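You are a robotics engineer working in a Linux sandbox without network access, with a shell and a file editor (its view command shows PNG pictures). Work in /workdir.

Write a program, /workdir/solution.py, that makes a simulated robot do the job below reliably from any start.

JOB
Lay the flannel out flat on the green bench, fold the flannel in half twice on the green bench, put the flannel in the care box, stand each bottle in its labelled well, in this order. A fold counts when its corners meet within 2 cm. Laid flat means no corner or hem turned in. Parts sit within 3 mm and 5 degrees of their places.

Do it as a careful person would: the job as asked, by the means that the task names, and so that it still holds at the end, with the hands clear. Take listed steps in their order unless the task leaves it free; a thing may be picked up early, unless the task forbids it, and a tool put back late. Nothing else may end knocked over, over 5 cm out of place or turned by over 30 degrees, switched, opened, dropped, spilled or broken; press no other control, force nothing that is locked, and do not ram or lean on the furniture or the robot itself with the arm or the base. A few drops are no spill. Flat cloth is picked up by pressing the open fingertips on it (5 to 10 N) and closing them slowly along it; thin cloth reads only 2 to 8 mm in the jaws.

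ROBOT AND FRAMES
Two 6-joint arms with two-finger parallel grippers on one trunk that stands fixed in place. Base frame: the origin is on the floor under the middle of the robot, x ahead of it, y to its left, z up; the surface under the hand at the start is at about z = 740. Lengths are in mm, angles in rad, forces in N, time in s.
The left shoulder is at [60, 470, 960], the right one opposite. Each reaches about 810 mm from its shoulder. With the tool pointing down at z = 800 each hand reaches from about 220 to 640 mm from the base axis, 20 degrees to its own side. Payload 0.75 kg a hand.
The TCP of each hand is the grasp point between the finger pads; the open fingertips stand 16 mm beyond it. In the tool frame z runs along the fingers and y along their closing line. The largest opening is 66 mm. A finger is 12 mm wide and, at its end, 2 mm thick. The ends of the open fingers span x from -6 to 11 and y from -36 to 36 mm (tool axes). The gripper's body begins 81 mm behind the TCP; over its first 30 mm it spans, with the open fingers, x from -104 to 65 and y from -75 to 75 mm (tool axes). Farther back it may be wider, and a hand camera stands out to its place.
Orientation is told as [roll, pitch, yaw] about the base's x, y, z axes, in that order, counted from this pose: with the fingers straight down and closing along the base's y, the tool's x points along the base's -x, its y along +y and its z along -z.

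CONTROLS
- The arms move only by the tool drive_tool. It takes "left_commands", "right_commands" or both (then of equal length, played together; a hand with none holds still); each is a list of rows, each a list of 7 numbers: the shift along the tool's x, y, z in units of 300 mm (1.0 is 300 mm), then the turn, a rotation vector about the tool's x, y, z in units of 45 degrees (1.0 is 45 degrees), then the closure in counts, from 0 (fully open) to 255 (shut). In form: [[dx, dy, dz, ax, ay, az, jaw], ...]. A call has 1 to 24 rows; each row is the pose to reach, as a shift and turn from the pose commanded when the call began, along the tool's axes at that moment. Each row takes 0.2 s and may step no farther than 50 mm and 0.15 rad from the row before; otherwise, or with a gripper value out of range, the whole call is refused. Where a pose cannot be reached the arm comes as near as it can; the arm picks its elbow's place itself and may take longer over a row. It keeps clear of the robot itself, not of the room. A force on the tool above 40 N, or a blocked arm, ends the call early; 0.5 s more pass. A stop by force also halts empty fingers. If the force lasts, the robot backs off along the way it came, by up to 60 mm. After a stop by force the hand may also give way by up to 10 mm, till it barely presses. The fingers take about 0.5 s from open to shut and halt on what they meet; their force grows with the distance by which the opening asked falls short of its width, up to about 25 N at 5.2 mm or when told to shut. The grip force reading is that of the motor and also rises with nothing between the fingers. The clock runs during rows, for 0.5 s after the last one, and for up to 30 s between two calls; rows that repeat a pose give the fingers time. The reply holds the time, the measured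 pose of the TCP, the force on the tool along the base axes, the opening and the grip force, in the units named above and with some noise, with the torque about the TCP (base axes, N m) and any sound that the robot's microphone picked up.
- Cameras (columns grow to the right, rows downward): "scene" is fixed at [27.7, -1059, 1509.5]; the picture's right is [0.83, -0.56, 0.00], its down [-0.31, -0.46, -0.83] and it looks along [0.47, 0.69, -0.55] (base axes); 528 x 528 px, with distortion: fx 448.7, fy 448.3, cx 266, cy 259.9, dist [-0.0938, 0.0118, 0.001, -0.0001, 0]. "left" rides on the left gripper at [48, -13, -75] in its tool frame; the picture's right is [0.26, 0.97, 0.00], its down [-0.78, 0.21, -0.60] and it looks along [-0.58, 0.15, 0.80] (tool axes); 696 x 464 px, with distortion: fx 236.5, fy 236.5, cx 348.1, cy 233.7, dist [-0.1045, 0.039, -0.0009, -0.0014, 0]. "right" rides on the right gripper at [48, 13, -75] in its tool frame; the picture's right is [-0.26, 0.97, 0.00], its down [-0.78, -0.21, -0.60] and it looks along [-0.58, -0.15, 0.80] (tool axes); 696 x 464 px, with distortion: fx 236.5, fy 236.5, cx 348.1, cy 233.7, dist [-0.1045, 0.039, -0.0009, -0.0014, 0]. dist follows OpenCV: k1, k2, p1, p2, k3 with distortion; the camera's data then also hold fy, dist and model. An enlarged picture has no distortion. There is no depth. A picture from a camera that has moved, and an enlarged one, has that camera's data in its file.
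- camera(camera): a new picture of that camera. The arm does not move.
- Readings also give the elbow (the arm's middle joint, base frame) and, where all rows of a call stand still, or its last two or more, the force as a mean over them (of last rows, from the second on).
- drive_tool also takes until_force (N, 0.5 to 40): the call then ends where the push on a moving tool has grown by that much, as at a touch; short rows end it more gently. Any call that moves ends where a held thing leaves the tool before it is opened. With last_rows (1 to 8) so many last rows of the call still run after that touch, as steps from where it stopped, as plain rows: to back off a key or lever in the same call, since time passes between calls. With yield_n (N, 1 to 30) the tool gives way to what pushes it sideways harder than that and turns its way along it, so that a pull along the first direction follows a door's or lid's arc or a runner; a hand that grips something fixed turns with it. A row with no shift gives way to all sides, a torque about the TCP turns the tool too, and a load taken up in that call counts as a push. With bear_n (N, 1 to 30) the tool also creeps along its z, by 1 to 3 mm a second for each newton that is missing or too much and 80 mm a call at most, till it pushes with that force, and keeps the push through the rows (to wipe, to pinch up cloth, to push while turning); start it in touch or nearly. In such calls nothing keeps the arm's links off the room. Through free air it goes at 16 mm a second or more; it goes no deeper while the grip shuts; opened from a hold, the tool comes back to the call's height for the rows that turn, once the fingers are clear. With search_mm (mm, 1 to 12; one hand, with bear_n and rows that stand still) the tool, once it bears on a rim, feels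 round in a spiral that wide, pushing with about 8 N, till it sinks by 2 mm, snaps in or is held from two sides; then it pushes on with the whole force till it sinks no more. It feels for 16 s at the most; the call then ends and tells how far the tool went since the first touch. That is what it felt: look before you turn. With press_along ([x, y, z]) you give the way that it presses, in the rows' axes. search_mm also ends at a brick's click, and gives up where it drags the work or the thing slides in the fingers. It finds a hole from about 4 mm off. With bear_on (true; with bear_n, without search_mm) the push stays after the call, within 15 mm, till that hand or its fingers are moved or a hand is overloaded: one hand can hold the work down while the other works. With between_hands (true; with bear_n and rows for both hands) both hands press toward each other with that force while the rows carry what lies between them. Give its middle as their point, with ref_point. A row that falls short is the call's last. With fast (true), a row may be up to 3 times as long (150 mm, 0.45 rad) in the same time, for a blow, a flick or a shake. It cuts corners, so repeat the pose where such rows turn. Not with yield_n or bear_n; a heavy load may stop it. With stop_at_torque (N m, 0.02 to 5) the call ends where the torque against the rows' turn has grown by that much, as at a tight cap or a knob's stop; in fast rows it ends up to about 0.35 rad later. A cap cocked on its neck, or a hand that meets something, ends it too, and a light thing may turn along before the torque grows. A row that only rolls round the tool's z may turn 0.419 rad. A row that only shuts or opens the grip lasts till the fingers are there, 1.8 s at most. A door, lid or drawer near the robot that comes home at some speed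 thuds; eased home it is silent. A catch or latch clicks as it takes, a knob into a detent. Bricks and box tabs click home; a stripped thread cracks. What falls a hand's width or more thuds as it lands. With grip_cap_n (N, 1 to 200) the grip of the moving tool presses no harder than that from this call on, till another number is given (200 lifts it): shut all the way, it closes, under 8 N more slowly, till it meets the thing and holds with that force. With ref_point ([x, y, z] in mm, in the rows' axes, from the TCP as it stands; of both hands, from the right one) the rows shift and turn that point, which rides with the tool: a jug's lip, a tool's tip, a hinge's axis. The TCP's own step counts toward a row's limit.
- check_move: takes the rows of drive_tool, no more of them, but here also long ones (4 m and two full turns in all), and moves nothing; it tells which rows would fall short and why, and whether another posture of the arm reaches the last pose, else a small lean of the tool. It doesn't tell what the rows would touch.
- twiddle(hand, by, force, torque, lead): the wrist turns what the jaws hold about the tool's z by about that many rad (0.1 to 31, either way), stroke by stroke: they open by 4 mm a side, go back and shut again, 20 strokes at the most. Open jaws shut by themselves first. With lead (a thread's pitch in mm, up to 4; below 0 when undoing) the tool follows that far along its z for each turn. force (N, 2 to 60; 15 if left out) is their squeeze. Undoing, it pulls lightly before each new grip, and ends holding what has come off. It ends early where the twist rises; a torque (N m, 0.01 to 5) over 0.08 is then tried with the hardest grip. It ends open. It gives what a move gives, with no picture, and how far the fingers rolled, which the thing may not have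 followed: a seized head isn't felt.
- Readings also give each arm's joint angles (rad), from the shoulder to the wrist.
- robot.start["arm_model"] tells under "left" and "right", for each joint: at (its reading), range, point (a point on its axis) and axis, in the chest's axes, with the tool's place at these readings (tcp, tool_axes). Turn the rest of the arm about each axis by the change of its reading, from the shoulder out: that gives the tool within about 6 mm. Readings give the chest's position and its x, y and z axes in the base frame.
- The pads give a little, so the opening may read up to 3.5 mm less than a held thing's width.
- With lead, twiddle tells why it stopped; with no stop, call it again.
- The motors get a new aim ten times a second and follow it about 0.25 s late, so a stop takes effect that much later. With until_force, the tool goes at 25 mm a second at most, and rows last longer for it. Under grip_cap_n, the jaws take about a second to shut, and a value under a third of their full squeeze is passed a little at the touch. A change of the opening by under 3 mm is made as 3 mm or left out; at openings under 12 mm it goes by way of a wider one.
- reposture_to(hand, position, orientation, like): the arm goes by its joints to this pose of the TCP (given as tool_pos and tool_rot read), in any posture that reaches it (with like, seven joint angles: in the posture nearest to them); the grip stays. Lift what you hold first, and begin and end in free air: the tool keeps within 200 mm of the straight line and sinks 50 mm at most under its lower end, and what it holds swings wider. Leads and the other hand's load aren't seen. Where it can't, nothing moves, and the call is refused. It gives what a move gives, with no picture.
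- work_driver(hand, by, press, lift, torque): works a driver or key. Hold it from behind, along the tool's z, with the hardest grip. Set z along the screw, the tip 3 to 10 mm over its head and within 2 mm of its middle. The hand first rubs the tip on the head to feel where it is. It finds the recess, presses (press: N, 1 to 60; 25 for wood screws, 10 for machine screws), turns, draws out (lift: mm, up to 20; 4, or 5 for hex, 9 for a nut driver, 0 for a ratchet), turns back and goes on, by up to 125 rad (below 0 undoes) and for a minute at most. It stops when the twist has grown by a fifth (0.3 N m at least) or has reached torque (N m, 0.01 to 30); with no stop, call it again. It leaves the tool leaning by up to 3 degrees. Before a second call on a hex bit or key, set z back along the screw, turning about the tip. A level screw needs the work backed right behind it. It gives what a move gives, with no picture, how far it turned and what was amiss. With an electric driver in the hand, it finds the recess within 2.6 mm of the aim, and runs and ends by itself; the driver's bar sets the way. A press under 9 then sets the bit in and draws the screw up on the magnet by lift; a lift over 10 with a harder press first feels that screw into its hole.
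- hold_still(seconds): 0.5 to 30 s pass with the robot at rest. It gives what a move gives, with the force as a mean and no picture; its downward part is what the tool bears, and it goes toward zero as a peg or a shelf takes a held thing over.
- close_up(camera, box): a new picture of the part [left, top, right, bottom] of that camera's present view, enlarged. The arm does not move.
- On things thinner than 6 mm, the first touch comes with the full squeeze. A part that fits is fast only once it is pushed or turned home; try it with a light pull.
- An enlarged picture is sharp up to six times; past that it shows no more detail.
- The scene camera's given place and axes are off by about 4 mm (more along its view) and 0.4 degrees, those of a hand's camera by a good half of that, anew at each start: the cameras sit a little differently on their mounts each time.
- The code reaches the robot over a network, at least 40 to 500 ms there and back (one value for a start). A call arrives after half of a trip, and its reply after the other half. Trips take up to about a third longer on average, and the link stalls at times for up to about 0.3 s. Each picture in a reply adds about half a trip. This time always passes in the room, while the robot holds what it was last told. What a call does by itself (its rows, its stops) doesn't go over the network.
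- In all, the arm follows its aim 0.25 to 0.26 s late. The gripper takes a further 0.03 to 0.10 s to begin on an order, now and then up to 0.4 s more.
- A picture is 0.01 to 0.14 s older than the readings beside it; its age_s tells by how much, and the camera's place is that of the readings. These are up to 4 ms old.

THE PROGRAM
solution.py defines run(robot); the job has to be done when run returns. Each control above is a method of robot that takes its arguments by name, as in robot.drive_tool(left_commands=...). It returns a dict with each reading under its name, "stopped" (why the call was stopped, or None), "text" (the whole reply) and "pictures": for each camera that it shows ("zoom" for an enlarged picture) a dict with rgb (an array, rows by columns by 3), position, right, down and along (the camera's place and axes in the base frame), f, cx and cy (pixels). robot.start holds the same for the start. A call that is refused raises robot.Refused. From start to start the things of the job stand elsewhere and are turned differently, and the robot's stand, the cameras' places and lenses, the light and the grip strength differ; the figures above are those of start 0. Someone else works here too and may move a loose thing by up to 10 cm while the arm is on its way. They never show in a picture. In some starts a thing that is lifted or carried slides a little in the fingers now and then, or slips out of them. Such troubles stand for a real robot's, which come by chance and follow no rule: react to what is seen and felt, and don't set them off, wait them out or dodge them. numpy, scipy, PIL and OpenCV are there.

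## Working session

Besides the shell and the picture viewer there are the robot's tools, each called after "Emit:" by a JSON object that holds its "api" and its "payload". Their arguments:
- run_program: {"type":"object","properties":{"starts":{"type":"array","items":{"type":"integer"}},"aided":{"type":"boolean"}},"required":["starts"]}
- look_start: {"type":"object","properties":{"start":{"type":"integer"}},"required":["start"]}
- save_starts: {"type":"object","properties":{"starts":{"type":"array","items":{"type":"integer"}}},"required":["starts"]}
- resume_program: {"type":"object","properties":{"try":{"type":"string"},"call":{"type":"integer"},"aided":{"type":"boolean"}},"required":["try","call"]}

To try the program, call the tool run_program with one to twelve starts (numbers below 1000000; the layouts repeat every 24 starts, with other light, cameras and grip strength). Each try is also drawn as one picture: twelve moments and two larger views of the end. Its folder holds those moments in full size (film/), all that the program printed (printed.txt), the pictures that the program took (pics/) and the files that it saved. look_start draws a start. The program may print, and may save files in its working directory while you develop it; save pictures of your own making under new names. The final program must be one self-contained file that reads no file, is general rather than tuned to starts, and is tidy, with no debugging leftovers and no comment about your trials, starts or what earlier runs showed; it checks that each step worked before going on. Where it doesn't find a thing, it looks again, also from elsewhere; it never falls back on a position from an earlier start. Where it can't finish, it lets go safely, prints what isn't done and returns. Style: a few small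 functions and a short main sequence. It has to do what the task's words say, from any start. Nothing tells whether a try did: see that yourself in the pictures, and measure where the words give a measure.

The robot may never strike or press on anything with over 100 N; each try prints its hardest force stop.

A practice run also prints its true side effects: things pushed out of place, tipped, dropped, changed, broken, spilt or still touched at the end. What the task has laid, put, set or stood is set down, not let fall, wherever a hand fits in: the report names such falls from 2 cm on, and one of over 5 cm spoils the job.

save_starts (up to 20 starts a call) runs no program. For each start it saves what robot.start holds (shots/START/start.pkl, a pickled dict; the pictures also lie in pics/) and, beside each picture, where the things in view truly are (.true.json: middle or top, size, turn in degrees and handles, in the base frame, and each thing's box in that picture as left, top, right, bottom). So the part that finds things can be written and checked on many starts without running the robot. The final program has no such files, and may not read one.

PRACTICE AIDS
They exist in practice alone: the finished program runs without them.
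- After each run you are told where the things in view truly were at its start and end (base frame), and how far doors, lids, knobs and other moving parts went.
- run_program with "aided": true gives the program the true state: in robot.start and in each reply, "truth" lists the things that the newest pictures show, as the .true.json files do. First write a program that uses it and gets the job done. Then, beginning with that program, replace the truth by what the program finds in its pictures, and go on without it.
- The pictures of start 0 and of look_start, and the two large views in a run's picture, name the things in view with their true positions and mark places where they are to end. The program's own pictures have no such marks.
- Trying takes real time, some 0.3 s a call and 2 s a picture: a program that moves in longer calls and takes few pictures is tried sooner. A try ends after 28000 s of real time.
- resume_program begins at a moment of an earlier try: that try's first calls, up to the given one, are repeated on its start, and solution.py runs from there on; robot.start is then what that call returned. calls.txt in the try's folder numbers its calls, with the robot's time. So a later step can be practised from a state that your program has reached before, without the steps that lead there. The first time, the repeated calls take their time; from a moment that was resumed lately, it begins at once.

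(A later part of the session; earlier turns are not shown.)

```bash
cd /workdir && cat src/core.py
```

```text
"""Lay the flannel flat, fold it twice, put it in the care box and stand the bottles in their wells."""
import copy
import math

import cv2
import numpy as np
from scipy.optimize import least_squares
from scipy.spatial.transform import Rotation

# The robot (mm, rad).
HANDS = ("left", "right")
SIDE = {"left": 1, "right": -1}
SHOULDER = {hand: np.array([60.0, 470.0 * SIDE[hand], 960.0]) for hand in HANDS}
UPPER_ARM, FOREARM, HAND_LENGTH, TIP, OPEN = 305.9, 300.0, 199.7, 16.0, 66.0
WRIST_REACH = 566.0
HAND_BALLS = np.array([[0, 0, -22, 22], [0, 0, -65, 40], [0, 48, -120, 36], [0, -48, -120, 36], [48, 0, -100, 22],
                       [-50, 0, -135, 36], [-100, 0, -125, 38], [0, 0, -165, 42]], float)
FINGERS_DOWN = np.diag([-1.0, 1.0, -1.0])
AHEAD, LEFT, UP = np.eye(3)
STILL = np.zeros(3)

# The things (mm); places on the box count from the middle of its compartment.
TOP = 740.0
BENCH_HALF = np.array([297.0, 547.0])
BENCH_COLOUR = np.array([85.0, 115.0, 85.0])
BOX_CORNERS = np.array([[108.0, 109, 0], [-108, 109, 0], [-108, -161, 0], [108, -161, 0]])
BOX_HEIGHT = 32.0
CLOTH = 300.0
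NEAR = 325.0  # the nearest x at which the hands have room to work
ROUNDS = 6


class Trouble(Exception):
    """A step has not worked."""


# ---------------------------------------------------------------- geometry

def vec(*parts):
    return np.array(parts, float)


def norm(v):
    return np.linalg.norm(v, axis=-1)


def unit(v):
    return v / np.maximum(norm(v), 1e-9)[..., None]


def level(v):
    return unit(v * [1, 1, 0])


def at_height(point, height):
    return vec(point[0], point[1], TOP + height)


def turn(rotvec):
    return Rotation.from_rotvec(rotvec).as_matrix()


def turn_between(old, new):
    return Rotation.from_matrix(new @ old.T).as_rotvec()


def bearing(v):
    return math.atan2(v[1], v[0])


def toward(angle):
    return vec(math.cos(angle), math.sin(angle), 0)


def facing(yaw, tilt=0.0):
    """Tool axes with the fingers leaning by tilt toward yaw; they close along a level line."""
    return turn(UP * yaw) @ turn(vec(0, -tilt, 0)) @ FINGERS_DOWN


def tilt_of(axes):
    return math.acos(min(-axes[2, 2], 1))


def reaches(hand, tip, axes):
    return norm(tip - (HAND_LENGTH + TIP) * axes[:, 2] - SHOULDER[hand]) <= WRIST_REACH


def reaching(hand, tip, spin=0.0, tilt=0.0):
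    """A pose with the fingertips at tip, leaning no more than the arm's length asks for."""
    yaw = bearing(tip - SHOULDER[hand]) + spin
    while not reaches(hand, tip, facing(yaw, tilt)) and tilt < 1.5:
        tilt += 0.02
    return tip, facing(yaw, tilt)


def leaned(hand, tip, axes):
    """The pose, with its fingers swung away from the shoulder as far as the arm's length asks for."""
    about = np.cross(level(tip - SHOULDER[hand]), UP)
    for lean in np.arange(0, 1.4, 0.02):
        if reaches(hand, tip, turn(about * lean) @ axes):
            break
    return tip, turn(about * lean) @ axes


def joint_lines(hand, tcp, axes):
    """Direction of, and a point on, each joint's axis with the tool at this pose."""
    shoulder, wrist = SHOULDER[hand], tcp - HAND_LENGTH * axes[:, 2]
    ahead = toward(bearing(wrist - shoulder))
    across = np.cross(UP, ahead)
    span = min(norm(wrist - shoulder), UPPER_ARM + FOREARM - 1)
    rise = math.atan2((wrist - shoulder)[2], (wrist - shoulder) @ ahead)
    rise += math.acos((UPPER_ARM ** 2 + span ** 2 - FOREARM ** 2) / (2 * UPPER_ARM * span))
    elbow = shoulder + UPPER_ARM * (ahead * math.cos(rise) + UP * math.sin(rise))
    forearm = unit(wrist - elbow)
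    bend = unit(np.cross(forearm, axes[:, 2]))
    bend *= 1 if bend @ across >= 0 else -1
    return (np.array([UP, across, across, forearm, bend, axes[:, 2]]),
            np.array([shoulder, shoulder, elbow, wrist, wrist, wrist]))


def balls(hand, tip, axes):
    """Middles and radii of balls that cover the hand and the forearm."""
    elbow, wrist = joint_lines(hand, tip - TIP * axes[:, 2], axes)[1][2:4]
    return (np.vstack([tip + HAND_BALLS[:, :3] @ axes.T, np.linspace(wrist, elbow, 5)]),
            np.r_[HAND_BALLS[:, 3], [42] * 5])


def room_between(one, other):
    return (norm(one[0][:, None] - other[0]) - one[1][:, None] - other[1]).min()


def true_pose(lines, tcp, axes, error):
    """Where the tool is, given its read pose and the offsets of the joints (0-5) and stand (6-11)."""
    directions, points = lines
    turns = turn(np.vstack([error[9:12], directions * error[:6, None]]))
    for rotation, point in zip(turns[::-1], [*points[::-1], points[0]]):
        tcp, axes = point + rotation @ (tcp - point), rotation @ axes
    return tcp + error[6:9], axes


# ---------------------------------------------------------------- pictures

class View:
    """A picture, with its colours scaled to the bench's green, and its camera."""

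    def __init__(self, picture, gain):
        self.position = vec(*picture["position"])
        self.axes = np.array([picture["right"], picture["down"], picture["along"]], float)
        self.focal = vec(picture["f"], picture.get("fy", picture["f"]))
        self.centre = vec(picture["cx"], picture["cy"])
        self.dist = vec(*picture.get("dist", [0] * 5))
        rgb = cv2.GaussianBlur(picture["rgb"].astype(np.float32), (0, 0), 0.7)
        green = (rgb[..., 1] > 1.08 * np.maximum(rgb[..., 0], rgb[..., 2])) & (rgb[..., 1] > 35)
        self.gain = BENCH_COLOUR / np.median(rgb[green], 0) if green.mean() > 0.03 else gain
        self.rgb = rgb * self.gain.astype(np.float32)

    def moved(self, rotation, position):
        view = copy.copy(self)
        view.axes, view.position = self.axes @ rotation.T, position
        return view

    def project(self, points):
        local = (points - self.position) @ self.axes.T
        depth = np.maximum(local[..., 2], 1e-3)
        x, y = local[..., 0] / depth, local[..., 1] / depth
        k1, k2, p1, p2, k3 = self.dist
        r2 = np.minimum(x * x + y * y, 6)
        radial = 1 + r2 * (k1 + r2 * (k2 + r2 * k3))
        bent = np.stack([x * radial + 2 * p1 * x * y + p2 * (r2 + 2 * x * x),
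                         y * radial + 2 * p2 * x * y + p1 * (r2 + 2 * y * y)], -1)
        return np.clip(self.centre + self.focal * bent, -1e4, 1e4)

    def rays(self, pixels):
        bent = ((pixels - self.centre) / self.focal).reshape(-1, 1, 2)
        flat = cv2.undistortPointsIter(bent, np.eye(3), self.dist, None, None, (3, 30, 1e-7))
        return unit(np.c_[flat[:, 0], np.ones(len(flat))] @ self.axes)

    def colours(self, pixels):
        """Colours at a 2-D array of pixels; black outside the picture."""
        return cv2.remap(self.rgb, pixels.astype(np.float32), None, cv2.INTER_LINEAR)

    def from_above(self, points):
        return self.colours(self.project(points))


def is_green(rgb):
    return (rgb[..., 1] > 1.15 * np.maximum(rgb[..., 0], rgb[..., 2])) & (rgb[..., 1] > 22)


def is_blue(rgb):
    return (rgb[..., 2] > 1.12 * rgb[..., 0]) & (rgb[..., 2] > 0.95 * rgb[..., 1]) & (rgb[..., 2] > 12)


def is_warm(rgb):
    return (rgb[..., 0] > 0.92 * rgb[..., 1]) & (rgb[..., 0] > 1.15 * rgb[..., 2]) & (rgb[..., 1] > 30)


def is_orange(rgb):
    return (rgb[..., 0] > 1.25 * rgb[..., 1]) & (rgb[..., 0] > 1.6 * rgb[..., 2]) & (rgb[..., 0] > 30)


def grid(middle, half, step, height=0.0):
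    """Points of a level plane, as rows along x and columns along y."""
    xs, ys = (np.arange(-h, h + step / 2, step) for h in np.broadcast_to(half, 2))
    return np.stack(np.meshgrid(middle[0] + xs, middle[1] + ys, [TOP + height], indexing="ij"), -1)[:, :, 0]


# ---------------------------------------------------------------- the robot

class Rig:
    """The robot and what is known of its errors. A pose is the fingertips' place and the tool's axes."""

    def __init__(self, robot):
        self.robot, self.reading = robot, robot.start
        self.gap = {hand: OPEN if robot.start[hand + "_finger_gap"] > 12 else 0.0 for hand in HANDS}
        self.error = {"left": np.zeros(18), "right": np.zeros(18), "scene": np.zeros(6)}
        self.gain = {camera: np.ones(3) for camera in self.error}
        self.scene = self.picture("scene")
        self.bench = self.box = None

    def read(self, hand):
        axes = Rotation.from_euler("xyz", self.reading[hand + "_tool_rot"]).as_matrix() @ FINGERS_DOWN
        return vec(*self.reading[hand + "_tool_pos"]), axes

    def corrected(self, hand, tcp, axes):
        tcp, axes = true_pose(joint_lines(hand, tcp, axes), tcp, axes, self.error[hand])
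        return tcp + TIP * axes[:, 2], axes

    def pose(self, hand):
        return self.corrected(hand, *self.read(hand))

    def tip(self, hand):
        return self.pose(hand)[0]

    def as_read(self, hand, tip, axes):
        """The reading at which the fingertips truly have this pose."""
        tcp, read_axes = tip - TIP * axes[:, 2], axes
        for _ in range(3):
            got_tip, got_axes = self.corrected(hand, tcp, read_axes)
            tcp, read_axes = tcp + tip - got_tip, axes @ got_axes.T @ read_axes
        return tcp, read_axes

    def drive(self, shifts, may_stop=False, **options):
        """One call. shifts: for each hand, rows of (shift, turn, gap) in the base's axes."""
        commands = {}
        for hand, rows in shifts.items():
            axes = self.read(hand)[1]
            commands[hand + "_commands"] = [
                np.r_[shift @ axes / 300, rotvec @ axes / (math.pi / 4), 255 * (1 - gap / OPEN)].tolist()
                for shift, rotvec, gap in rows]
            self.gap[hand] = rows[-1][2]
        try:
            self.reading = self.robot.drive_tool(**commands, **options)
        except self.robot.Refused as refusal:
            raise Trouble(f"a move was refused: {refusal}") from None
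        if self.reading["stopped"] and not may_stop:
            raise Trouble(self.reading["stopped"])
        return self.reading["stopped"]

    def move(self, paths, step=42.0, ease=1, **options):
        """Takes each hand through its list of poses, the hands keeping in step.

        Speed changes are spread over ease rows; five rows keep a hanging cloth from swinging."""
        poses = {hand: [self.read(hand)] for hand in paths}
        for k in range(max(map(len, paths.values()))):
            legs = {}
            for hand, path in paths.items():
                (tcp, axes), goal = poses[hand][-1], self.as_read(hand, *path[min(k, len(path) - 1)])
                legs[hand] = tcp, axes, goal[0] - tcp, turn_between(axes, goal[1])
            count = max(math.ceil(max(norm(leg[2]) / step, norm(leg[3]) / 0.12, 1)) for leg in legs.values())
            for hand, (tcp, axes, shift, rotvec) in legs.items():
                poses[hand] += [(tcp + shift * f, turn(rotvec * f) @ axes) for f in np.arange(1, count + 1) / count]
        total = len(poses[hand]) - 1
        size = math.ceil(total / math.ceil(total / (25 - ease)))
        for first in range(0, total, size):
            shifts = {}
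            for hand, path in poses.items():
                tcp, axes = path[first]
                rows = np.array([np.r_[p - tcp, turn_between(axes, a)] for p, a in path[first:first + size + 1]])
                rows = np.pad(rows, ((ease - 1, ease - 1), (0, 0)), "edge")
                rows = [rows[k:k + ease].mean(0) for k in range(1, len(rows) - ease + 1)]
                shifts[hand] = [(row[:3], row[3:], self.gap[hand]) for row in rows]
            if self.drive(shifts, **options):
                return True
        return False

    def settle(self, goals, within=1.5, angle=0.012):
        """Brings the hands to these poses, making up for the sag and friction of the joints."""
        for _ in range(5):
            off = {hand: [goal] for hand, goal in goals.items()
                   if norm(goal[0] - self.tip(hand)) > within or norm(turn_between(self.pose(hand)[1], goal[1])) > angle}
            if not off:
                break
            self.move(off)

    def grip(self, hands, gap):
        self.drive({hand: [(STILL, STILL, gap)] * 2 for hand in hands})

    def opening(self, hand):
        return self.reading[hand + "_finger_gap"]

    def bear(self, shifts, force):
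        """Plays these rows with the hands pressing down."""
        down = unit(sum(-UP @ self.read(hand)[1] for hand in shifts))
        return self.drive(shifts, may_stop=True, bear_n=force, press_along=down.tolist())

    def picture(self, camera, box=None):
        if box is None:
            picture = self.robot.camera(camera=camera)["pictures"][camera]
        else:
            picture = self.robot.close_up(camera=camera, box=[int(b) for b in box])["pictures"]["zoom"]
        view = View(picture, self.gain[camera])
        view.camera, self.gain[camera] = camera, view.gain
        if camera in HANDS:
            view.tool = self.read(camera)
            view.lines = joint_lines(camera, *view.tool)
        return view

    def look(self, camera, box=None):
        return placed(self.picture(camera, box), self.error[camera])

    def enlarged(self, point, radius):
        """The scene camera's picture of a ball, without corrections."""
        half = np.clip(radius * self.scene.focal[0] / norm(point - self.scene.position), 44, 260)
        middle = np.clip(self.scene.project(point), half, np.array(self.scene.rgb.shape[1::-1]) - 1 - half)
        return self.picture("scene", [*(middle - half), *(middle + half)])

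    def look_at(self, point, radius):
        return placed(self.enlarged(point, radius), self.error["scene"])


def placed(view, error):
    """The view with its camera where it truly is; a hand's error ends with that of its camera's mount."""
    if view.camera == "scene":
        return view.moved(turn(error[:3]), view.position + error[3:6])
    tcp, axes = view.tool
    true_tcp, true_axes = true_pose(view.lines, tcp, axes, error)
    return view.moved(true_axes @ turn(error[15:18]) @ axes.T,
                      true_tcp + true_axes @ ((view.position - tcp) @ axes + error[12:15]))


# ---------------------------------------------------------------- the bench, the box and the calibration

def on_box(box, points):
    """Base-frame places of points given on the box, whose place is (x, y, yaw)."""
    return at_height(box, 0) + points @ turn(UP * box[2]).T


def borders(bench, box, eye):
    """Points along the borders of the green as seen from eye, the way to the green, and which are the box's."""
    points, normals, of_box = [], [], []
    signs = np.array([[1, 1], [1, -1], [-1, -1], [-1, 1]])
    for corners, boxed in ((np.c_[bench + signs * BENCH_HALF, [TOP] * 4], False), (on_box(box, BOX_CORNERS), True)):
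        for a, b in zip(corners, np.roll(corners, -1, 0)):
            normal = unit(np.cross(b - a, UP))
            line = a + np.outer(np.linspace(0.05, 0.95, 16 if boxed else 36), b - a)
            points.append(line + UP * BOX_HEIGHT * (boxed and (eye - a) @ normal < 0))
            normals += [normal] * len(line)
            of_box += [boxed] * len(line)
    return np.vstack(points), np.array(normals), np.array(of_box)


def find_borders(view, points, normals, of_box, window):
    """Looks across each expected border for the step into green: its pixel, its normal, whether it shows."""
    pixels = view.project(points)
    along = unit(view.project(points + np.cross(normals, UP)) - pixels)
    across = np.c_[along[:, 1], -along[:, 0]]
    across *= np.sign(((view.project(points + normals) - pixels) * across).sum(1))[:, None]
    steps = np.arange(-window - 3, window + 3.1, 0.5)
    rgb = view.colours(pixels[:, None] + across[:, None] * steps[:, None])
    greenness = np.maximum(rgb[..., 1] - np.maximum(rgb[..., 0], rgb[..., 2]), -12)
    slope = greenness[:, 7:-5] - greenness[:, 5:-7]
    other = np.where(of_box[:, None], is_blue(rgb), is_warm(rgb))
    likely = is_green(rgb)[:, 11:-1] & (other[:, 1:-11] | other[:, 3:-9])
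    slope_at = slope * cv2.dilate(likely.astype(np.uint8), np.ones((1, 7)))
    best = np.clip(slope_at.argmax(1), 1, slope.shape[1] - 2)
    before, peak, after = (slope[np.arange(len(best)), best + k] for k in (-1, 0, 1))
    fraction = np.clip(0.5 * (before - after) / (before - 2 * peak + after - 1e-6), -1, 1)
    shows = (slope_at.max(1) > 4) & (best == slope_at.argmax(1)) & ((points - view.position) @ view.axes[2] > 30)
    shows &= (pixels > 8).all(1) & (pixels < np.array(view.rgb.shape[1::-1]) - 8).all(1)
    return pixels + across * (steps[best + 6] + 0.5 * fraction)[:, None], across, shows


def fit_borders(views, model, guess, spread, windows):
    """Finds the values at which model(view, values) = (placed view, border points...) fits the pictures."""
    values = guess
    for window in windows:
        seen = []
        for view in views:
            camera, outline = model(view, values)
            seen.append(find_borders(camera, *outline, window))

        def misfit(trial):
            parts = []
            for view, (pixels, across, shows) in zip(views, seen):
                camera, outline = model(view, trial)
                parts.append(((camera.project(outline[0][shows]) - pixels[shows]) * across[shows]).sum(1))
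            return np.concatenate([*parts, (trial - guess) / spread * max(window / 4, 2)])

        fit = least_squares(misfit, values, x_scale=spread, loss="soft_l1", f_scale=window / 6, max_nfev=6)
        values = fit.x
    rest = np.abs(fit.fun[:-len(guess)])
    return values, np.median(rest) if len(rest) > 25 else np.inf


def best_place(points, score, size):
    """The middle of the rectangle of this size (in cells) that holds the greatest score."""
    total = cv2.boxFilter(score.astype(np.float32), -1, (size[1], size[0]), borderType=cv2.BORDER_CONSTANT)
    return points[np.unravel_index(total.argmax(), total.shape)], total.max()


def rough_box(view, bench):
    points = grid(bench, BENCH_HALF, 4, BOX_HEIGHT / 2)
    rgb = view.from_above(points)
    place, share = best_place(points, 1.0 * (is_blue(rgb) & (rgb[..., 2] > 1.25 * rgb[..., 0])) - is_green(rgb), (54, 54))
    if share < 0.15:
        raise Trouble("the care box is not to be seen")
    return vec(place[0], place[1], 0)


def find_bench(rig):
    """Finds the bench and the box, and with them where the scene camera truly is."""
    view = rig.picture("scene")
    points = grid(vec(550, 0), (500, 1000), 4)
    rgb = view.from_above(points)
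    place, share = best_place(points, 1.0 * is_green(rgb) - (is_warm(rgb) & (rgb[..., 1] > 70)), (148, 273))
    if share < 0.25:
        raise Trouble("the green bench is not to be seen")
    views = [rig.enlarged(place + vec(0, y, 0), 400) for y in (-290, 290)]

    def model(view, values):
        return placed(view, values), borders(values[6:8], values[8:], view.position)

    guess = np.r_[np.zeros(6), place[:2], rough_box(view, place)]
    spread = vec(*[0.007] * 3, *[4] * 3, *[30] * 4, 0.1)
    values, rest = fit_borders(views, model, guess, spread, (20, 12, 6, 4, 3))
    if rest > 0.8:
        raise Trouble("the borders of the bench do not fit the picture")
    rig.error["scene"], rig.bench, rig.box = values[:6], values[6:8], values[8:]


def parked(rig, hand):
    """A drawn-back pose in which the arm hides least of the bench from the scene camera."""
    eye = rig.scene.position
    sights = unit(grid(vec(480, -70), (220, 450), 55).reshape(-1, 3) - eye)
    poses = [(SHOULDER[hand] + 250 * toward(-SIDE[hand] * yaw) + vec(0, 0, 60), facing(-SIDE[hand] * yaw, 0.2))
             for yaw in (0.0, 0.5, -0.5, 1.0, -1.0, -1.4)]

    def hidden(pose):
        wrist = joint_lines(hand, *pose)[1][3]
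        parts = np.linspace(wrist, pose[0], 4) - eye
        return (norm(np.cross(sights[:, None], parts)).min(1) < 110).sum()

    return min(poses, key=hidden)


def park(rig, hands=HANDS):
    """Lifts the hands clear of the things on the bench and draws them back."""
    paths = {}
    for hand in hands:
        tip, axes = rig.pose(hand)
        paths[hand] = [(tip + max(TOP + 150 - tip[2], 0) * unit(UP - 0.5 * axes[:, 2]), axes), parked(rig, hand)]
    rig.move(paths)


def calibrate(rig, hand):
    """Shows the hand's camera the bench from several postures and works out the arm's errors."""
    views = []
    for yaw, reach, height, tilt, spin in ((0.1, 300, 330, 0.1, 0.0), (0.2, 400, 240, 0.0, 1.4),
                                           (0.55, 420, 170, 0.1, 0.9), (0.8, 620, 210, 0.65, 0.0),
                                           (0.8, 430, 190, 0.1, -0.7), (0.5, 380, 280, 0.0, -1.4),
                                           (0.3, 560, 200, 0.5, -0.3), (0.7, 270, 340, 0.7, 0.0)):
        tip = at_height(SHOULDER[hand] + reach * toward(-SIDE[hand] * yaw), height)
        rig.move({hand: [reaching(hand, tip, -SIDE[hand] * spin, tilt)]})
        rig.grip([hand], OPEN)
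        views.append(rig.picture(hand))
    park(rig, [hand])
    outlines = {id(view): borders(rig.bench, rig.box, view.position) for view in views}
    spread = np.repeat([0.04, 0.05, 6, 0.005, 2.5, 0.005], 3)
    rig.error[hand], rest = fit_borders(views, lambda view, values: (placed(view, values), outlines[id(view)]),
                                        np.zeros(18), spread, (30, 18, 10, 6, 4, 3))
    if rest > 0.8:
        raise Trouble(f"the {hand} hand's pictures do not fit the bench")
```

```bash
cd /workdir && cat src/cloth.py && cat src/dbg.py
```

```text
# ---------------------------------------------------------------- seeing the flannel

class Sheet:
    """The flannel's shape on the bench, as several views show it together."""
    CELL = 1.5

    def __init__(self, rig, views):
        self.points = grid(rig.bench, BENCH_HALF - 3, self.CELL, 1)
        pictures = [view.from_above(self.points) for view in views]
        green = np.any([is_green(rgb) for rgb in pictures], 0)
        shown = np.any([is_orange(rgb) for rgb in pictures], 0)
        orange = cv2.morphologyEx((shown & ~green).astype(np.uint8), cv2.MORPH_CLOSE, np.ones((3, 3)))
        contours = cv2.findContours(orange, cv2.RETR_EXTERNAL, cv2.CHAIN_APPROX_NONE)[0]
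        contour = max(contours, key=cv2.contourArea, default=None)
        if contour is None or cv2.contourArea(contour) * self.CELL ** 2 < 3000:
            raise Trouble("the flannel is not to be seen")
        self.mask = cv2.drawContours(np.zeros_like(orange), [contour], 0, 1, -1) > 0
        self.area = self.mask.sum() * self.CELL ** 2
        self.inside = self.points[self.mask]
        self.raised = self.points[shown & ~self.mask]  # what stands above the bench shows beside its own place
        self.middle = self.inside.mean(0)
        cells = contour[:, 0, 1], contour[:, 0, 0]
        self.outline = self.points[cells]
        self.clear = cv2.dilate(green.astype(np.uint8), np.ones((9, 9)))[cells] > 0

    def angles(self, cells):
        """The inner angle at each point of the outline, between the points so many cells to either side."""
        before, after = (np.roll(self.outline, k, 0) - self.outline for k in (cells, -cells))
        return np.arctan2(np.cross(after, before)[:, 2], (before * after).sum(1)) % math.tau

    def bulk(self, point):
        """How much the cloth near a point stands up from the bench (0 to 1)."""
        return (norm(self.raised - point) < 40).sum() * self.CELL ** 2 / (math.pi * 40 ** 2)

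    def tips(self):
        """Points that stand out: for each its place, the way out and how much it looks like a corner (0 to 1)."""
        angles = np.array([self.angles(cells) for cells in (10, 20, 32)])
        sharp = angles[1]
        peaks = (sharp < 2.5) & np.all([sharp <= np.roll(sharp, k) for k in range(-14, 15)], 0)
        outward = unit(2 * self.outline - np.roll(self.outline, 20, 0) - np.roll(self.outline, -20, 0))
        square = np.exp(-(((angles - 1.64) / 0.33) ** 2).mean(0)) * self.clear
        return [(self.outline[k], outward[k], square[k] * (0.5 + 0.5 * math.exp(-self.bulk(self.outline[k]) / 0.08)))
                for k in np.flatnonzero(peaks)]

    def same_tip(self, point, outward):
        """The tip that another look showed at about this place."""
        near = self.outline[norm(self.outline - point) < 30]
        if len(near) == 0:
            raise Trouble("the flannel is no longer where it was")
        return near[(near @ outward).argmax()]

    def grip_near(self, point, yaw, gap, margin):
        """The place nearest to a point at which both open fingertips stand on the cloth."""
        depth = cv2.distanceTransform(self.mask.astype(np.uint8), cv2.DIST_L2, 5) * self.CELL
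        places = self.inside[norm(self.inside - point) < 90]
        ends = [a * toward(yaw) + b * toward(yaw + math.pi / 2) for a in (-5, 5) for b in (-gap / 2, 0, gap / 2)]
        cells = np.round((places[:, None] + ends - self.points[0, 0])[..., :2] / self.CELL).astype(int)
        cells = np.clip(cells, 0, np.array(depth.shape) - 1)
        short = np.maximum(margin - depth[cells[..., 0], cells[..., 1]], 0).sum(1)
        return places[(norm(places - point) + 4 * short).argmin()]

    def corners(self):
        """Where the four straight sides of the outline meet: near right, far right, far left, near left."""
        corners = np.c_[cv2.boxPoints(cv2.minAreaRect(self.outline[:, :2].astype(np.float32))), [TOP] * 4]
        corners = np.array(sorted(corners, key=lambda corner: bearing(corner - self.middle)))
        for window in (25, 12, 8):
            lines = []
            for a, b in zip(corners, np.roll(corners, -1, 0)):
                along = (self.outline - a) @ unit(b - a) / norm(b - a)
                off = (self.outline - a) @ np.cross(UP, unit(b - a))
                side = self.outline[(along > 0.08) & (along < 0.92) & (np.abs(off) < window)]
                side = side if len(side) >= 10 else np.array([a, b])
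                lines.append(cv2.fitLine(side[:, :2].astype(np.float32), cv2.DIST_HUBER, 0, 0.01, 0.01).ravel())
            corners = np.array([at_height(p[2:] + p[:2] * np.linalg.lstsq(np.c_[p[:2], -q[:2]], q[2:] - p[2:])[0][0], 0)
                                for p, q in zip(lines[-1:] + lines, lines)])
        return corners

    def missing(self, corners):
        """How far each of these corners lies from the cloth."""
        return norm(self.outline[:, None] - corners).min(0)


def sides(corners):
    return norm(np.roll(corners, -1, 0) - corners)


def lane(rig):
    """The y along which the flannel is worked: between the arms and clear of the box."""
    return max(35.0, on_box(rig.box, BOX_CORNERS)[:, 1].max() + 195)


def watching(hand, point):
    """A pose well above the bench from which the hand's camera sees around this point."""
    way = (point - SHOULDER[hand]) * [1, 1, 0]
    reach = np.clip(norm(way) - 290, 240, 330)
    tilt = math.atan2(norm(way) - reach, 330) - 0.1
    return at_height(SHOULDER[hand] + reach * unit(way), 330), facing(bearing(way), tilt)


def views_of(rig, point, hands=HANDS):
    """Pictures of a place by the scene camera and by these empty hands."""
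    rise(rig, hands)
    rig.gap.update({hand: OPEN for hand in hands})
    rig.move({hand: [watching(hand, point)] for hand in hands})
    return [rig.look(hand) for hand in hands] + [rig.look_at(point, 330)]


def survey(rig, point):
    """The flannel, looked for at this place first and then all over the bench."""
    for place in (point, at_height(rig.bench + [-150, 300], 0), at_height(rig.bench - [150, 200], 0)):
        views = views_of(rig, place)
        try:
            sheet = Sheet(rig, views)
        except Trouble:
            continue
        return sheet if norm(sheet.middle - place) < 130 else Sheet(rig, views_of(rig, sheet.middle))
    raise Trouble("the flannel is not to be seen")


# ---------------------------------------------------------------- handling the flannel

def rise(rig, hands, height=130):
    low = {hand: rig.pose(hand) for hand in hands if rig.tip(hand)[2] < TOP + height - 20}
    if low:
        rig.move({hand: [leaned(hand, tip + (TOP + height - tip[2]) * unit(UP - 0.5 * axes[:, 2]), axes)]
                  for hand, (tip, axes) in low.items()})


def holds(rig, hand):
    return rig.gap[hand] == 0 and 0.6 < rig.opening(hand) < 15


def pinch(rig, poses, gap, follow=STILL):
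    """Presses the open fingertips on the cloth and closes them along it, the hands following one finger."""
    rig.gap.update({hand: gap for hand in poses})
    low = {hand: (at_height(point, 13 + 11 * math.sin(tilt_of(axes))) - 2 * level(point - SHOULDER[hand]), axes)
           for hand, (point, axes) in poses.items()}  # pressing spreads an arm a little
    rig.move({hand: [(tip + 45 * UP, axes), (tip + 8 * UP, axes)] for hand, (tip, axes) in low.items()})
    rig.settle(low)
    gaps = [gap] * 10 + [*np.linspace(gap, 0, 12)] + [0.0] * 2
    if rig.bear({hand: [(follow * (gap - g) / 2, STILL, g) for g in gaps] for hand in poses}, 6):
        rig.drive({hand: [(STILL, STILL, 0.0)] * 3 for hand in poses}, may_stop=True)
    return all(holds(rig, hand) for hand in poses)


def release(rig, hands, gap=30.0):
    rig.drive({hand: [(STILL, STILL, g) for g in np.linspace(4, gap, 5)] for hand in hands}, may_stop=True)


def let_go(rig, hands):
    release(rig, hands)
    rise(rig, hands)


def take(rig, hand, point, outward, axes):
    """Pinches the cloth by one of its tips, after a close look."""
    for gap, margin in ((38, 4), (52, 7)):
        rig.gap[hand] = OPEN
        rig.move({hand: [(at_height(point - 25 * outward, 0) + 120 * unit(UP - axes[:, 2]), axes)]})
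        sheet = Sheet(rig, [rig.look(hand)])
        point = sheet.same_tip(point, outward)
        place = sheet.grip_near(point, bearing(-axes[:, 0]), gap, margin)
        if pinch(rig, {hand: (place, axes)}, gap, 0.8 * axes[:, 1] * (unit(place - point) @ axes[:, 1])):
            return
        let_go(rig, [hand])
    raise Trouble("the fingers do not get hold of the flannel")


def pinch_poses(hand, point, yaw):
    """Ways to stand both fingertips on the bench at a point, each with how poor it is; yaw is the one wished for."""
    options = []
    for twist in (0, 0.4, -0.4, 0.8, -0.8, 1.2, -1.2, 1.57, -1.57):
        tilts = [tilt for tilt in np.arange(0, 0.85, 0.05) if reaches(hand, at_height(point, -15), facing(yaw + twist, tilt))]
        if abs(yaw + twist - bearing(point - SHOULDER[hand])) < 2.0:
            for tilt in {*tilts[:1], *[tilt for tilt in tilts if tilt > 0.44][:1]}:
                pose = point, facing(yaw + twist, tilt)
                options.append((14 * abs(twist) + 15 * tilt + 100 * max(tilt - 0.6, 0), balls(hand, *pose), pose[1]))
    return options


def choose_pair(sheet):
    """Two tips, most likely neighbouring corners, each with the tool's axes for taking it."""
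    best, tips = (-2.0, None), sheet.tips()
    for left in tips:
        for right in tips:
            apart, yaw = norm(left[0] - right[0]), bearing(np.cross(left[0] - right[0], UP))
            if apart > 170 and abs(yaw) < 1.9:
                for a in pinch_poses("left", left[0] - 25 * left[1], yaw):
                    for b in pinch_poses("right", right[0] - 25 * right[1], yaw):
                        room = room_between(a[1], b[1])
                        cost = a[0] + b[0] + 2 * max(45 - room, 0) + 10 * abs(yaw)
                        score = 1.5 * (left[2] + right[2]) - abs(apart - CLOTH) / 90 - cost / 70
                        if room > 20 and score > best[0]:
                            best = score, {"left": (*left[:2], a[2]), "right": (*right[:2], b[2])}
    return best[1]


def trail(rig, hand):
    """Lets the flannel hang from one hand and draws it out on the bench toward the other arm."""
    end, way = vec(420, lane(rig) - SIDE[hand] * 125, 0), SIDE[hand] * LEFT * (1 if hand == "left" else 0.6)
    tip = rig.tip(hand)
    track = [at_height((tip + end + 200 * way) / 2, max(tip[2] - TOP, 200)), at_height(end + 420 * way, 430)]
    rig.move({hand: [reaching(hand, point) for point in track]}, 32, ease=5)
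    track = [at_height(end + along * way, height) for along, height in ((370, 360), (190, 180), (0, 12))]
    rig.move({hand: [reaching(hand, point) for point in track]}, 32, ease=5)
    let_go(rig, [hand])


def fetch(rig, sheet):
    """Takes the likeliest corner with one hand and trails the flannel out."""
    options = [(score + norm(point - sheet.middle) / 100 - cost / 30 + (hand == "left"), hand, point, outward, axes)
               for point, outward, score in sheet.tips() for hand in HANDS
               for cost, _, axes in pinch_poses(hand, point - 25 * outward, bearing(point - SHOULDER[hand]))]
    if not options:
        raise Trouble("the flannel is out of reach")
    _, hand, *grip = max(options, key=lambda option: option[0])
    take(rig, hand, *grip)
    trail(rig, hand)


def span(rig):
    return norm(rig.tip("left") - rig.tip("right"))


def holding(middle, half, twists, lean=0.3):
    """Poses with the hands to either side of middle, each twisted as it took the cloth, and room between them."""
    yaw = bearing(np.cross(half, UP))
    while True:
        poses = {hand: leaned(hand, middle + SIDE[hand] * half,
                              turn(-SIDE[hand] * lean * toward(yaw)) @ facing(yaw + twists[hand])) for hand in HANDS}
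        lean += 0.1
        if room_between(*(balls(hand, *poses[hand]) for hand in HANDS)) > 30 or lean > 0.9:
            return poses


def carry(rig, stations, step=30.0):
    rig.move({hand: [poses[hand] for poses in stations] for hand in HANDS}, step, ease=5)


def stretch(rig, poses):
    """Moves the hands apart till the cloth between them holds them back."""
    for step in range(18):
        before = span(rig)
        rig.move({hand: [(rig.tip(hand) + SIDE[hand] * 7 * LEFT, poses[hand][1])] for hand in HANDS})
        if step > 1 and span(rig) - before < 10.5:
            break


def lay(rig, sheet):
    """Lifts the flannel between the hands, pulls it taut and draws it out on the bench, the same side up."""
    left, right = rig.tip("left"), rig.tip("right")
    middle, half = (left + right) / 2, (left - right) * [0.5, 0.5, 0]
    ahead = level(np.cross(half, UP))
    twists = {hand: turn_between(facing(bearing(ahead)), facing(bearing(-rig.pose(hand)[1][:, 0])))[2] for hand in HANDS}
    start, end = (NEAR - 10, NEAR + CLOTH) if (middle - sheet.middle) @ ahead > 0 else (NEAR + CLOTH + 20, NEAR)
    high, width = vec(470, lane(rig), TOP + 335), norm(half) - 13
    carry(rig, [holding(at_height(middle, 60), half, twists, 0.1),
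                holding(at_height((middle + high) / 2, 240), width * level(level(half) + LEFT), twists),
                holding(high, width * LEFT, twists)])
    stretch(rig, holding(high, width * LEFT, twists))
    half = (span(rig) / 2 - 2) * LEFT

    def station(share, height, lean=0.3):
        return holding(vec(start + share * (end - start), high[1], TOP + height), half, twists, lean)

    carry(rig, [station(0, 325)], 25)
    carry(rig, [station(0.2, 255), station(0.66, 105, 0.2), station(1, 14, 0)], 28)
    let_go(rig, HANDS)


def put_down(rig):
    """After a mishap: brings whatever the hands still hold down to the bench and lets go."""
    for _ in range(3):
        holders = [hand for hand in HANDS if holds(rig, hand)]
        try:
            if len(holders) == 1 and rig.tip(holders[0])[2] > TOP + 100:
                rig.grip({*HANDS} - {*holders}, OPEN)
                park(rig, {*HANDS} - {*holders})
                trail(rig, holders[0])
            elif holders:
                rig.move({hand: [leaned(hand, at_height(rig.tip(hand), 25), rig.pose(hand)[1])] for hand in holders}, 30)
            return let_go(rig, HANDS)
        except Trouble:
            continue


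def is_flat(sheet):
    corners = sheet.corners()
    return sheet.area > 89500 and sides(corners).min() > 285 and sheet.missing(corners).max() < 8


def flatten(rig):
    """Shakes the flannel out till it lies flat, and returns its shape."""
    place = vec(450, lane(rig) + 120, TOP)
    for _ in range(ROUNDS):
        sheet = survey(rig, place)
        if is_flat(sheet):
            return sheet
        place = vec(460, lane(rig), TOP)
        pair = choose_pair(sheet)
        try:
            if pair is None:
                fetch(rig, sheet)
                continue
            for hand in HANDS:
                take(rig, hand, *pair[hand])
            lay(rig, sheet)
        except Trouble:
            put_down(rig)
    raise Trouble("the flannel does not lie flat")


# ================= development aids
import pickle, time, traceback, re
np.set_printoptions(precision=1, suppress=True, linewidth=220, legacy='1.25')
X,Y,Z0=AHEAD,LEFT,STILL
class Spy:
    def __init__(s, robot):
        s.r=robot; s.start=robot.start; s.Refused=robot.Refused; s.n=0; s.truth={}; s.t0=time.time(); s.clock=0; s.note(robot.start)
    def note(s, r):
        s.last=r
        for t in r.get('truth') or []:
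            s.truth.setdefault(t['name'],{}).update(t)
        if 'clock' in r: s.clock=r['clock']
    def __getattr__(s, name):
        f=getattr(s.r,name)
        def call(**k):
            r=f(**k); s.n+=1; s.note(r)
            if r.get('stopped'): say('STOP', r['stopped'][:130])
            if name=='drive_tool':
                t=' | '.join(l for l in r['text'].split('\n') if not re.match(r'^(clock|left_|right_|chest)',l) and l.strip())
                if not r.get('stopped') and re.search('short|near|reach|limit|thud|sound|slid|slip|felt|sank',t): say('TEXT',t[:260])
            return r
        return call
SPY=RIG=None
def say(*a):
    with open('log.txt','a') as f: print(f'[{SPY.n} t={SPY.clock:.0f} r={time.time()-SPY.t0:.0f}]',*a,file=f)
def dump(view,name):
    im=view.rgb if hasattr(view,'rgb') else view
    cv2.imwrite(f'v{SPY.n:03d}_{name}.jpg',np.clip(im,0,255).astype(np.uint8)[...,::-1],[1,92])
def keep(name,*things):
    def small(t):
        if isinstance(t,View):
            t=copy.copy(t); t.rgb=np.clip(t.rgb,0,255).astype(np.uint8); return dict(t.__dict__)
        if isinstance(t,(list,tuple)): return [small(u) for u in t]
        return t
    pickle.dump([small(things),copy.deepcopy(SPY.truth)],open(f'k{SPY.n:03d}_{name}.pkl','wb'))
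def aided(): return 'flannel' in SPY.truth
def own(): return np.array(SPY.truth['flannel']['own_corners']) if aided() else np.zeros((4,3))
def told():
    t=SPY.truth.get('flannel'); return f"{np.array(t['own_corners']).astype(int).tolist()} open {t['lies_open']} top {t['top_z']}" if t else ''
def meet():
    c=own(); return np.sort(norm(c[:,None]-c)[np.triu_indices(4,1)]).round().astype(int).tolist()
def snap(rig,name,point=None,radius=260):
    if point is None: point=vec(*SPY.truth['flannel']['centre']) if aided() else vec(430,80,760)
    v=rig.look_at(point,radius); dump(v,name); say(name,told(),meet()); return v
def gaps(rig): return [rig.opening(h) for h in HANDS]
def state(rig,h,tag):
    r=rig.reading; say(tag,h,'tip',rig.tip(h),'tilt %.0f'%np.degrees(tilt_of(rig.pose(h)[1])),'gap',r[h+'_finger_gap'],'F',r[h+'_ft_force'])
def cal_text(rig): return 'CAL='+repr(dict(error={k:np.round(v,5).tolist() for k,v in rig.error.items()},bench=np.round(rig.bench,2).tolist(),box=np.round(rig.box,4).tolist()))
def cal_load(rig,c):
    rig.error={k:np.array(v) for k,v in c['error'].items()}; rig.bench=np.array(c['bench']); rig.box=np.array(c['box'])
def begin(robot):
    global SPY,RIG
    SPY=Spy(robot); RIG=Rig(SPY); return RIG
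def setup(robot):
    rig=begin(robot); park(rig); find_bench(rig)
    for h in HANDS: calibrate(rig,h)
    say(cal_text(rig)); return rig
def wrap(name,after=None,before=None):
    f=globals().get(name)
    if f is None: return
    def g(*a,**k):
        if before: before(*a,**k)
        r=f(*a,**k)
        if after: after(r,*a,**k)
        return r
    globals()[name]=g
_ti=Trouble.__init__
def _t(s,*a): _ti(s,*a); say('TROUBLE',*a)
Trouble.__init__=_t
_si=Sheet.__init__
def _s(s,rig,views): s.views=views; _si(s,rig,views)
Sheet.__init__=_s
def plan_view(sheet,half=230):
    "rectified views side by side with the outline"
    g=grid(sheet.middle,half,1,1); out=[]
    best=max(sheet.views,key=lambda v:is_orange(v.from_above(g)).mean()-2*(v.from_above(g).max(-1)<45).mean()+.03*(v.camera=='scene'))
    im=np.clip(best.from_above(g),0,255).astype(np.uint8)[::-1,::-1].copy()
    px=lambda p:(int(half-(p[1]-sheet.middle[1])),int(half-(p[0]-sheet.middle[0])))
    for p in sheet.outline[::3]: cv2.circle(im,px(p),0,(255,255,255))
    for p in own(): cv2.circle(im,px(p),4,(0,0,255),1)
    return im,px
def _survey(s,rig,*a):
    keep('survey',s.views,rig.bench); c=s.corners()
    say('survey area %.0f'%s.area,'sides',sides(c).round(),'miss',s.missing(c).round(),'bulk',[round(s.bulk(p),2) for p in c],told())
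    im,px=plan_view(s)
    for p,o,sc in s.tips(): cv2.putText(im,'%.1f'%sc,px(p+o*14+Y*12),0,.45,(255,255,0),1)
    dump(im,'survey')
wrap('survey',_survey)
wrap('choose_pair',lambda r,s: say('pair',r and [(t[0][:2].round().tolist(),'true' if norm((own()-t[0])[:,:2]).min()<14 else 'no',round(tilt_of(t[2]),2)) for t in r.values()]))
wrap('pinch',lambda r,rig,poses,gap,*a: say('pinch',r,gap,[(h[0],p[0][:2].round().tolist(),rig.opening(h),'d',int(norm((own()-p[0])[:,:2]).min())) for h,p in poses.items()]))
wrap('stretch',lambda r,rig,p: say('stretched to',int(span(rig)),gaps(rig),rig.reading['left_ft_force'],rig.reading['right_ft_force']),lambda rig,p: say('stretch from',int(span(rig))))
wrap('put_down',None,lambda rig: say('put_down',gaps(rig)))
wrap('trail',None,lambda rig,h: say('trail',h))
```

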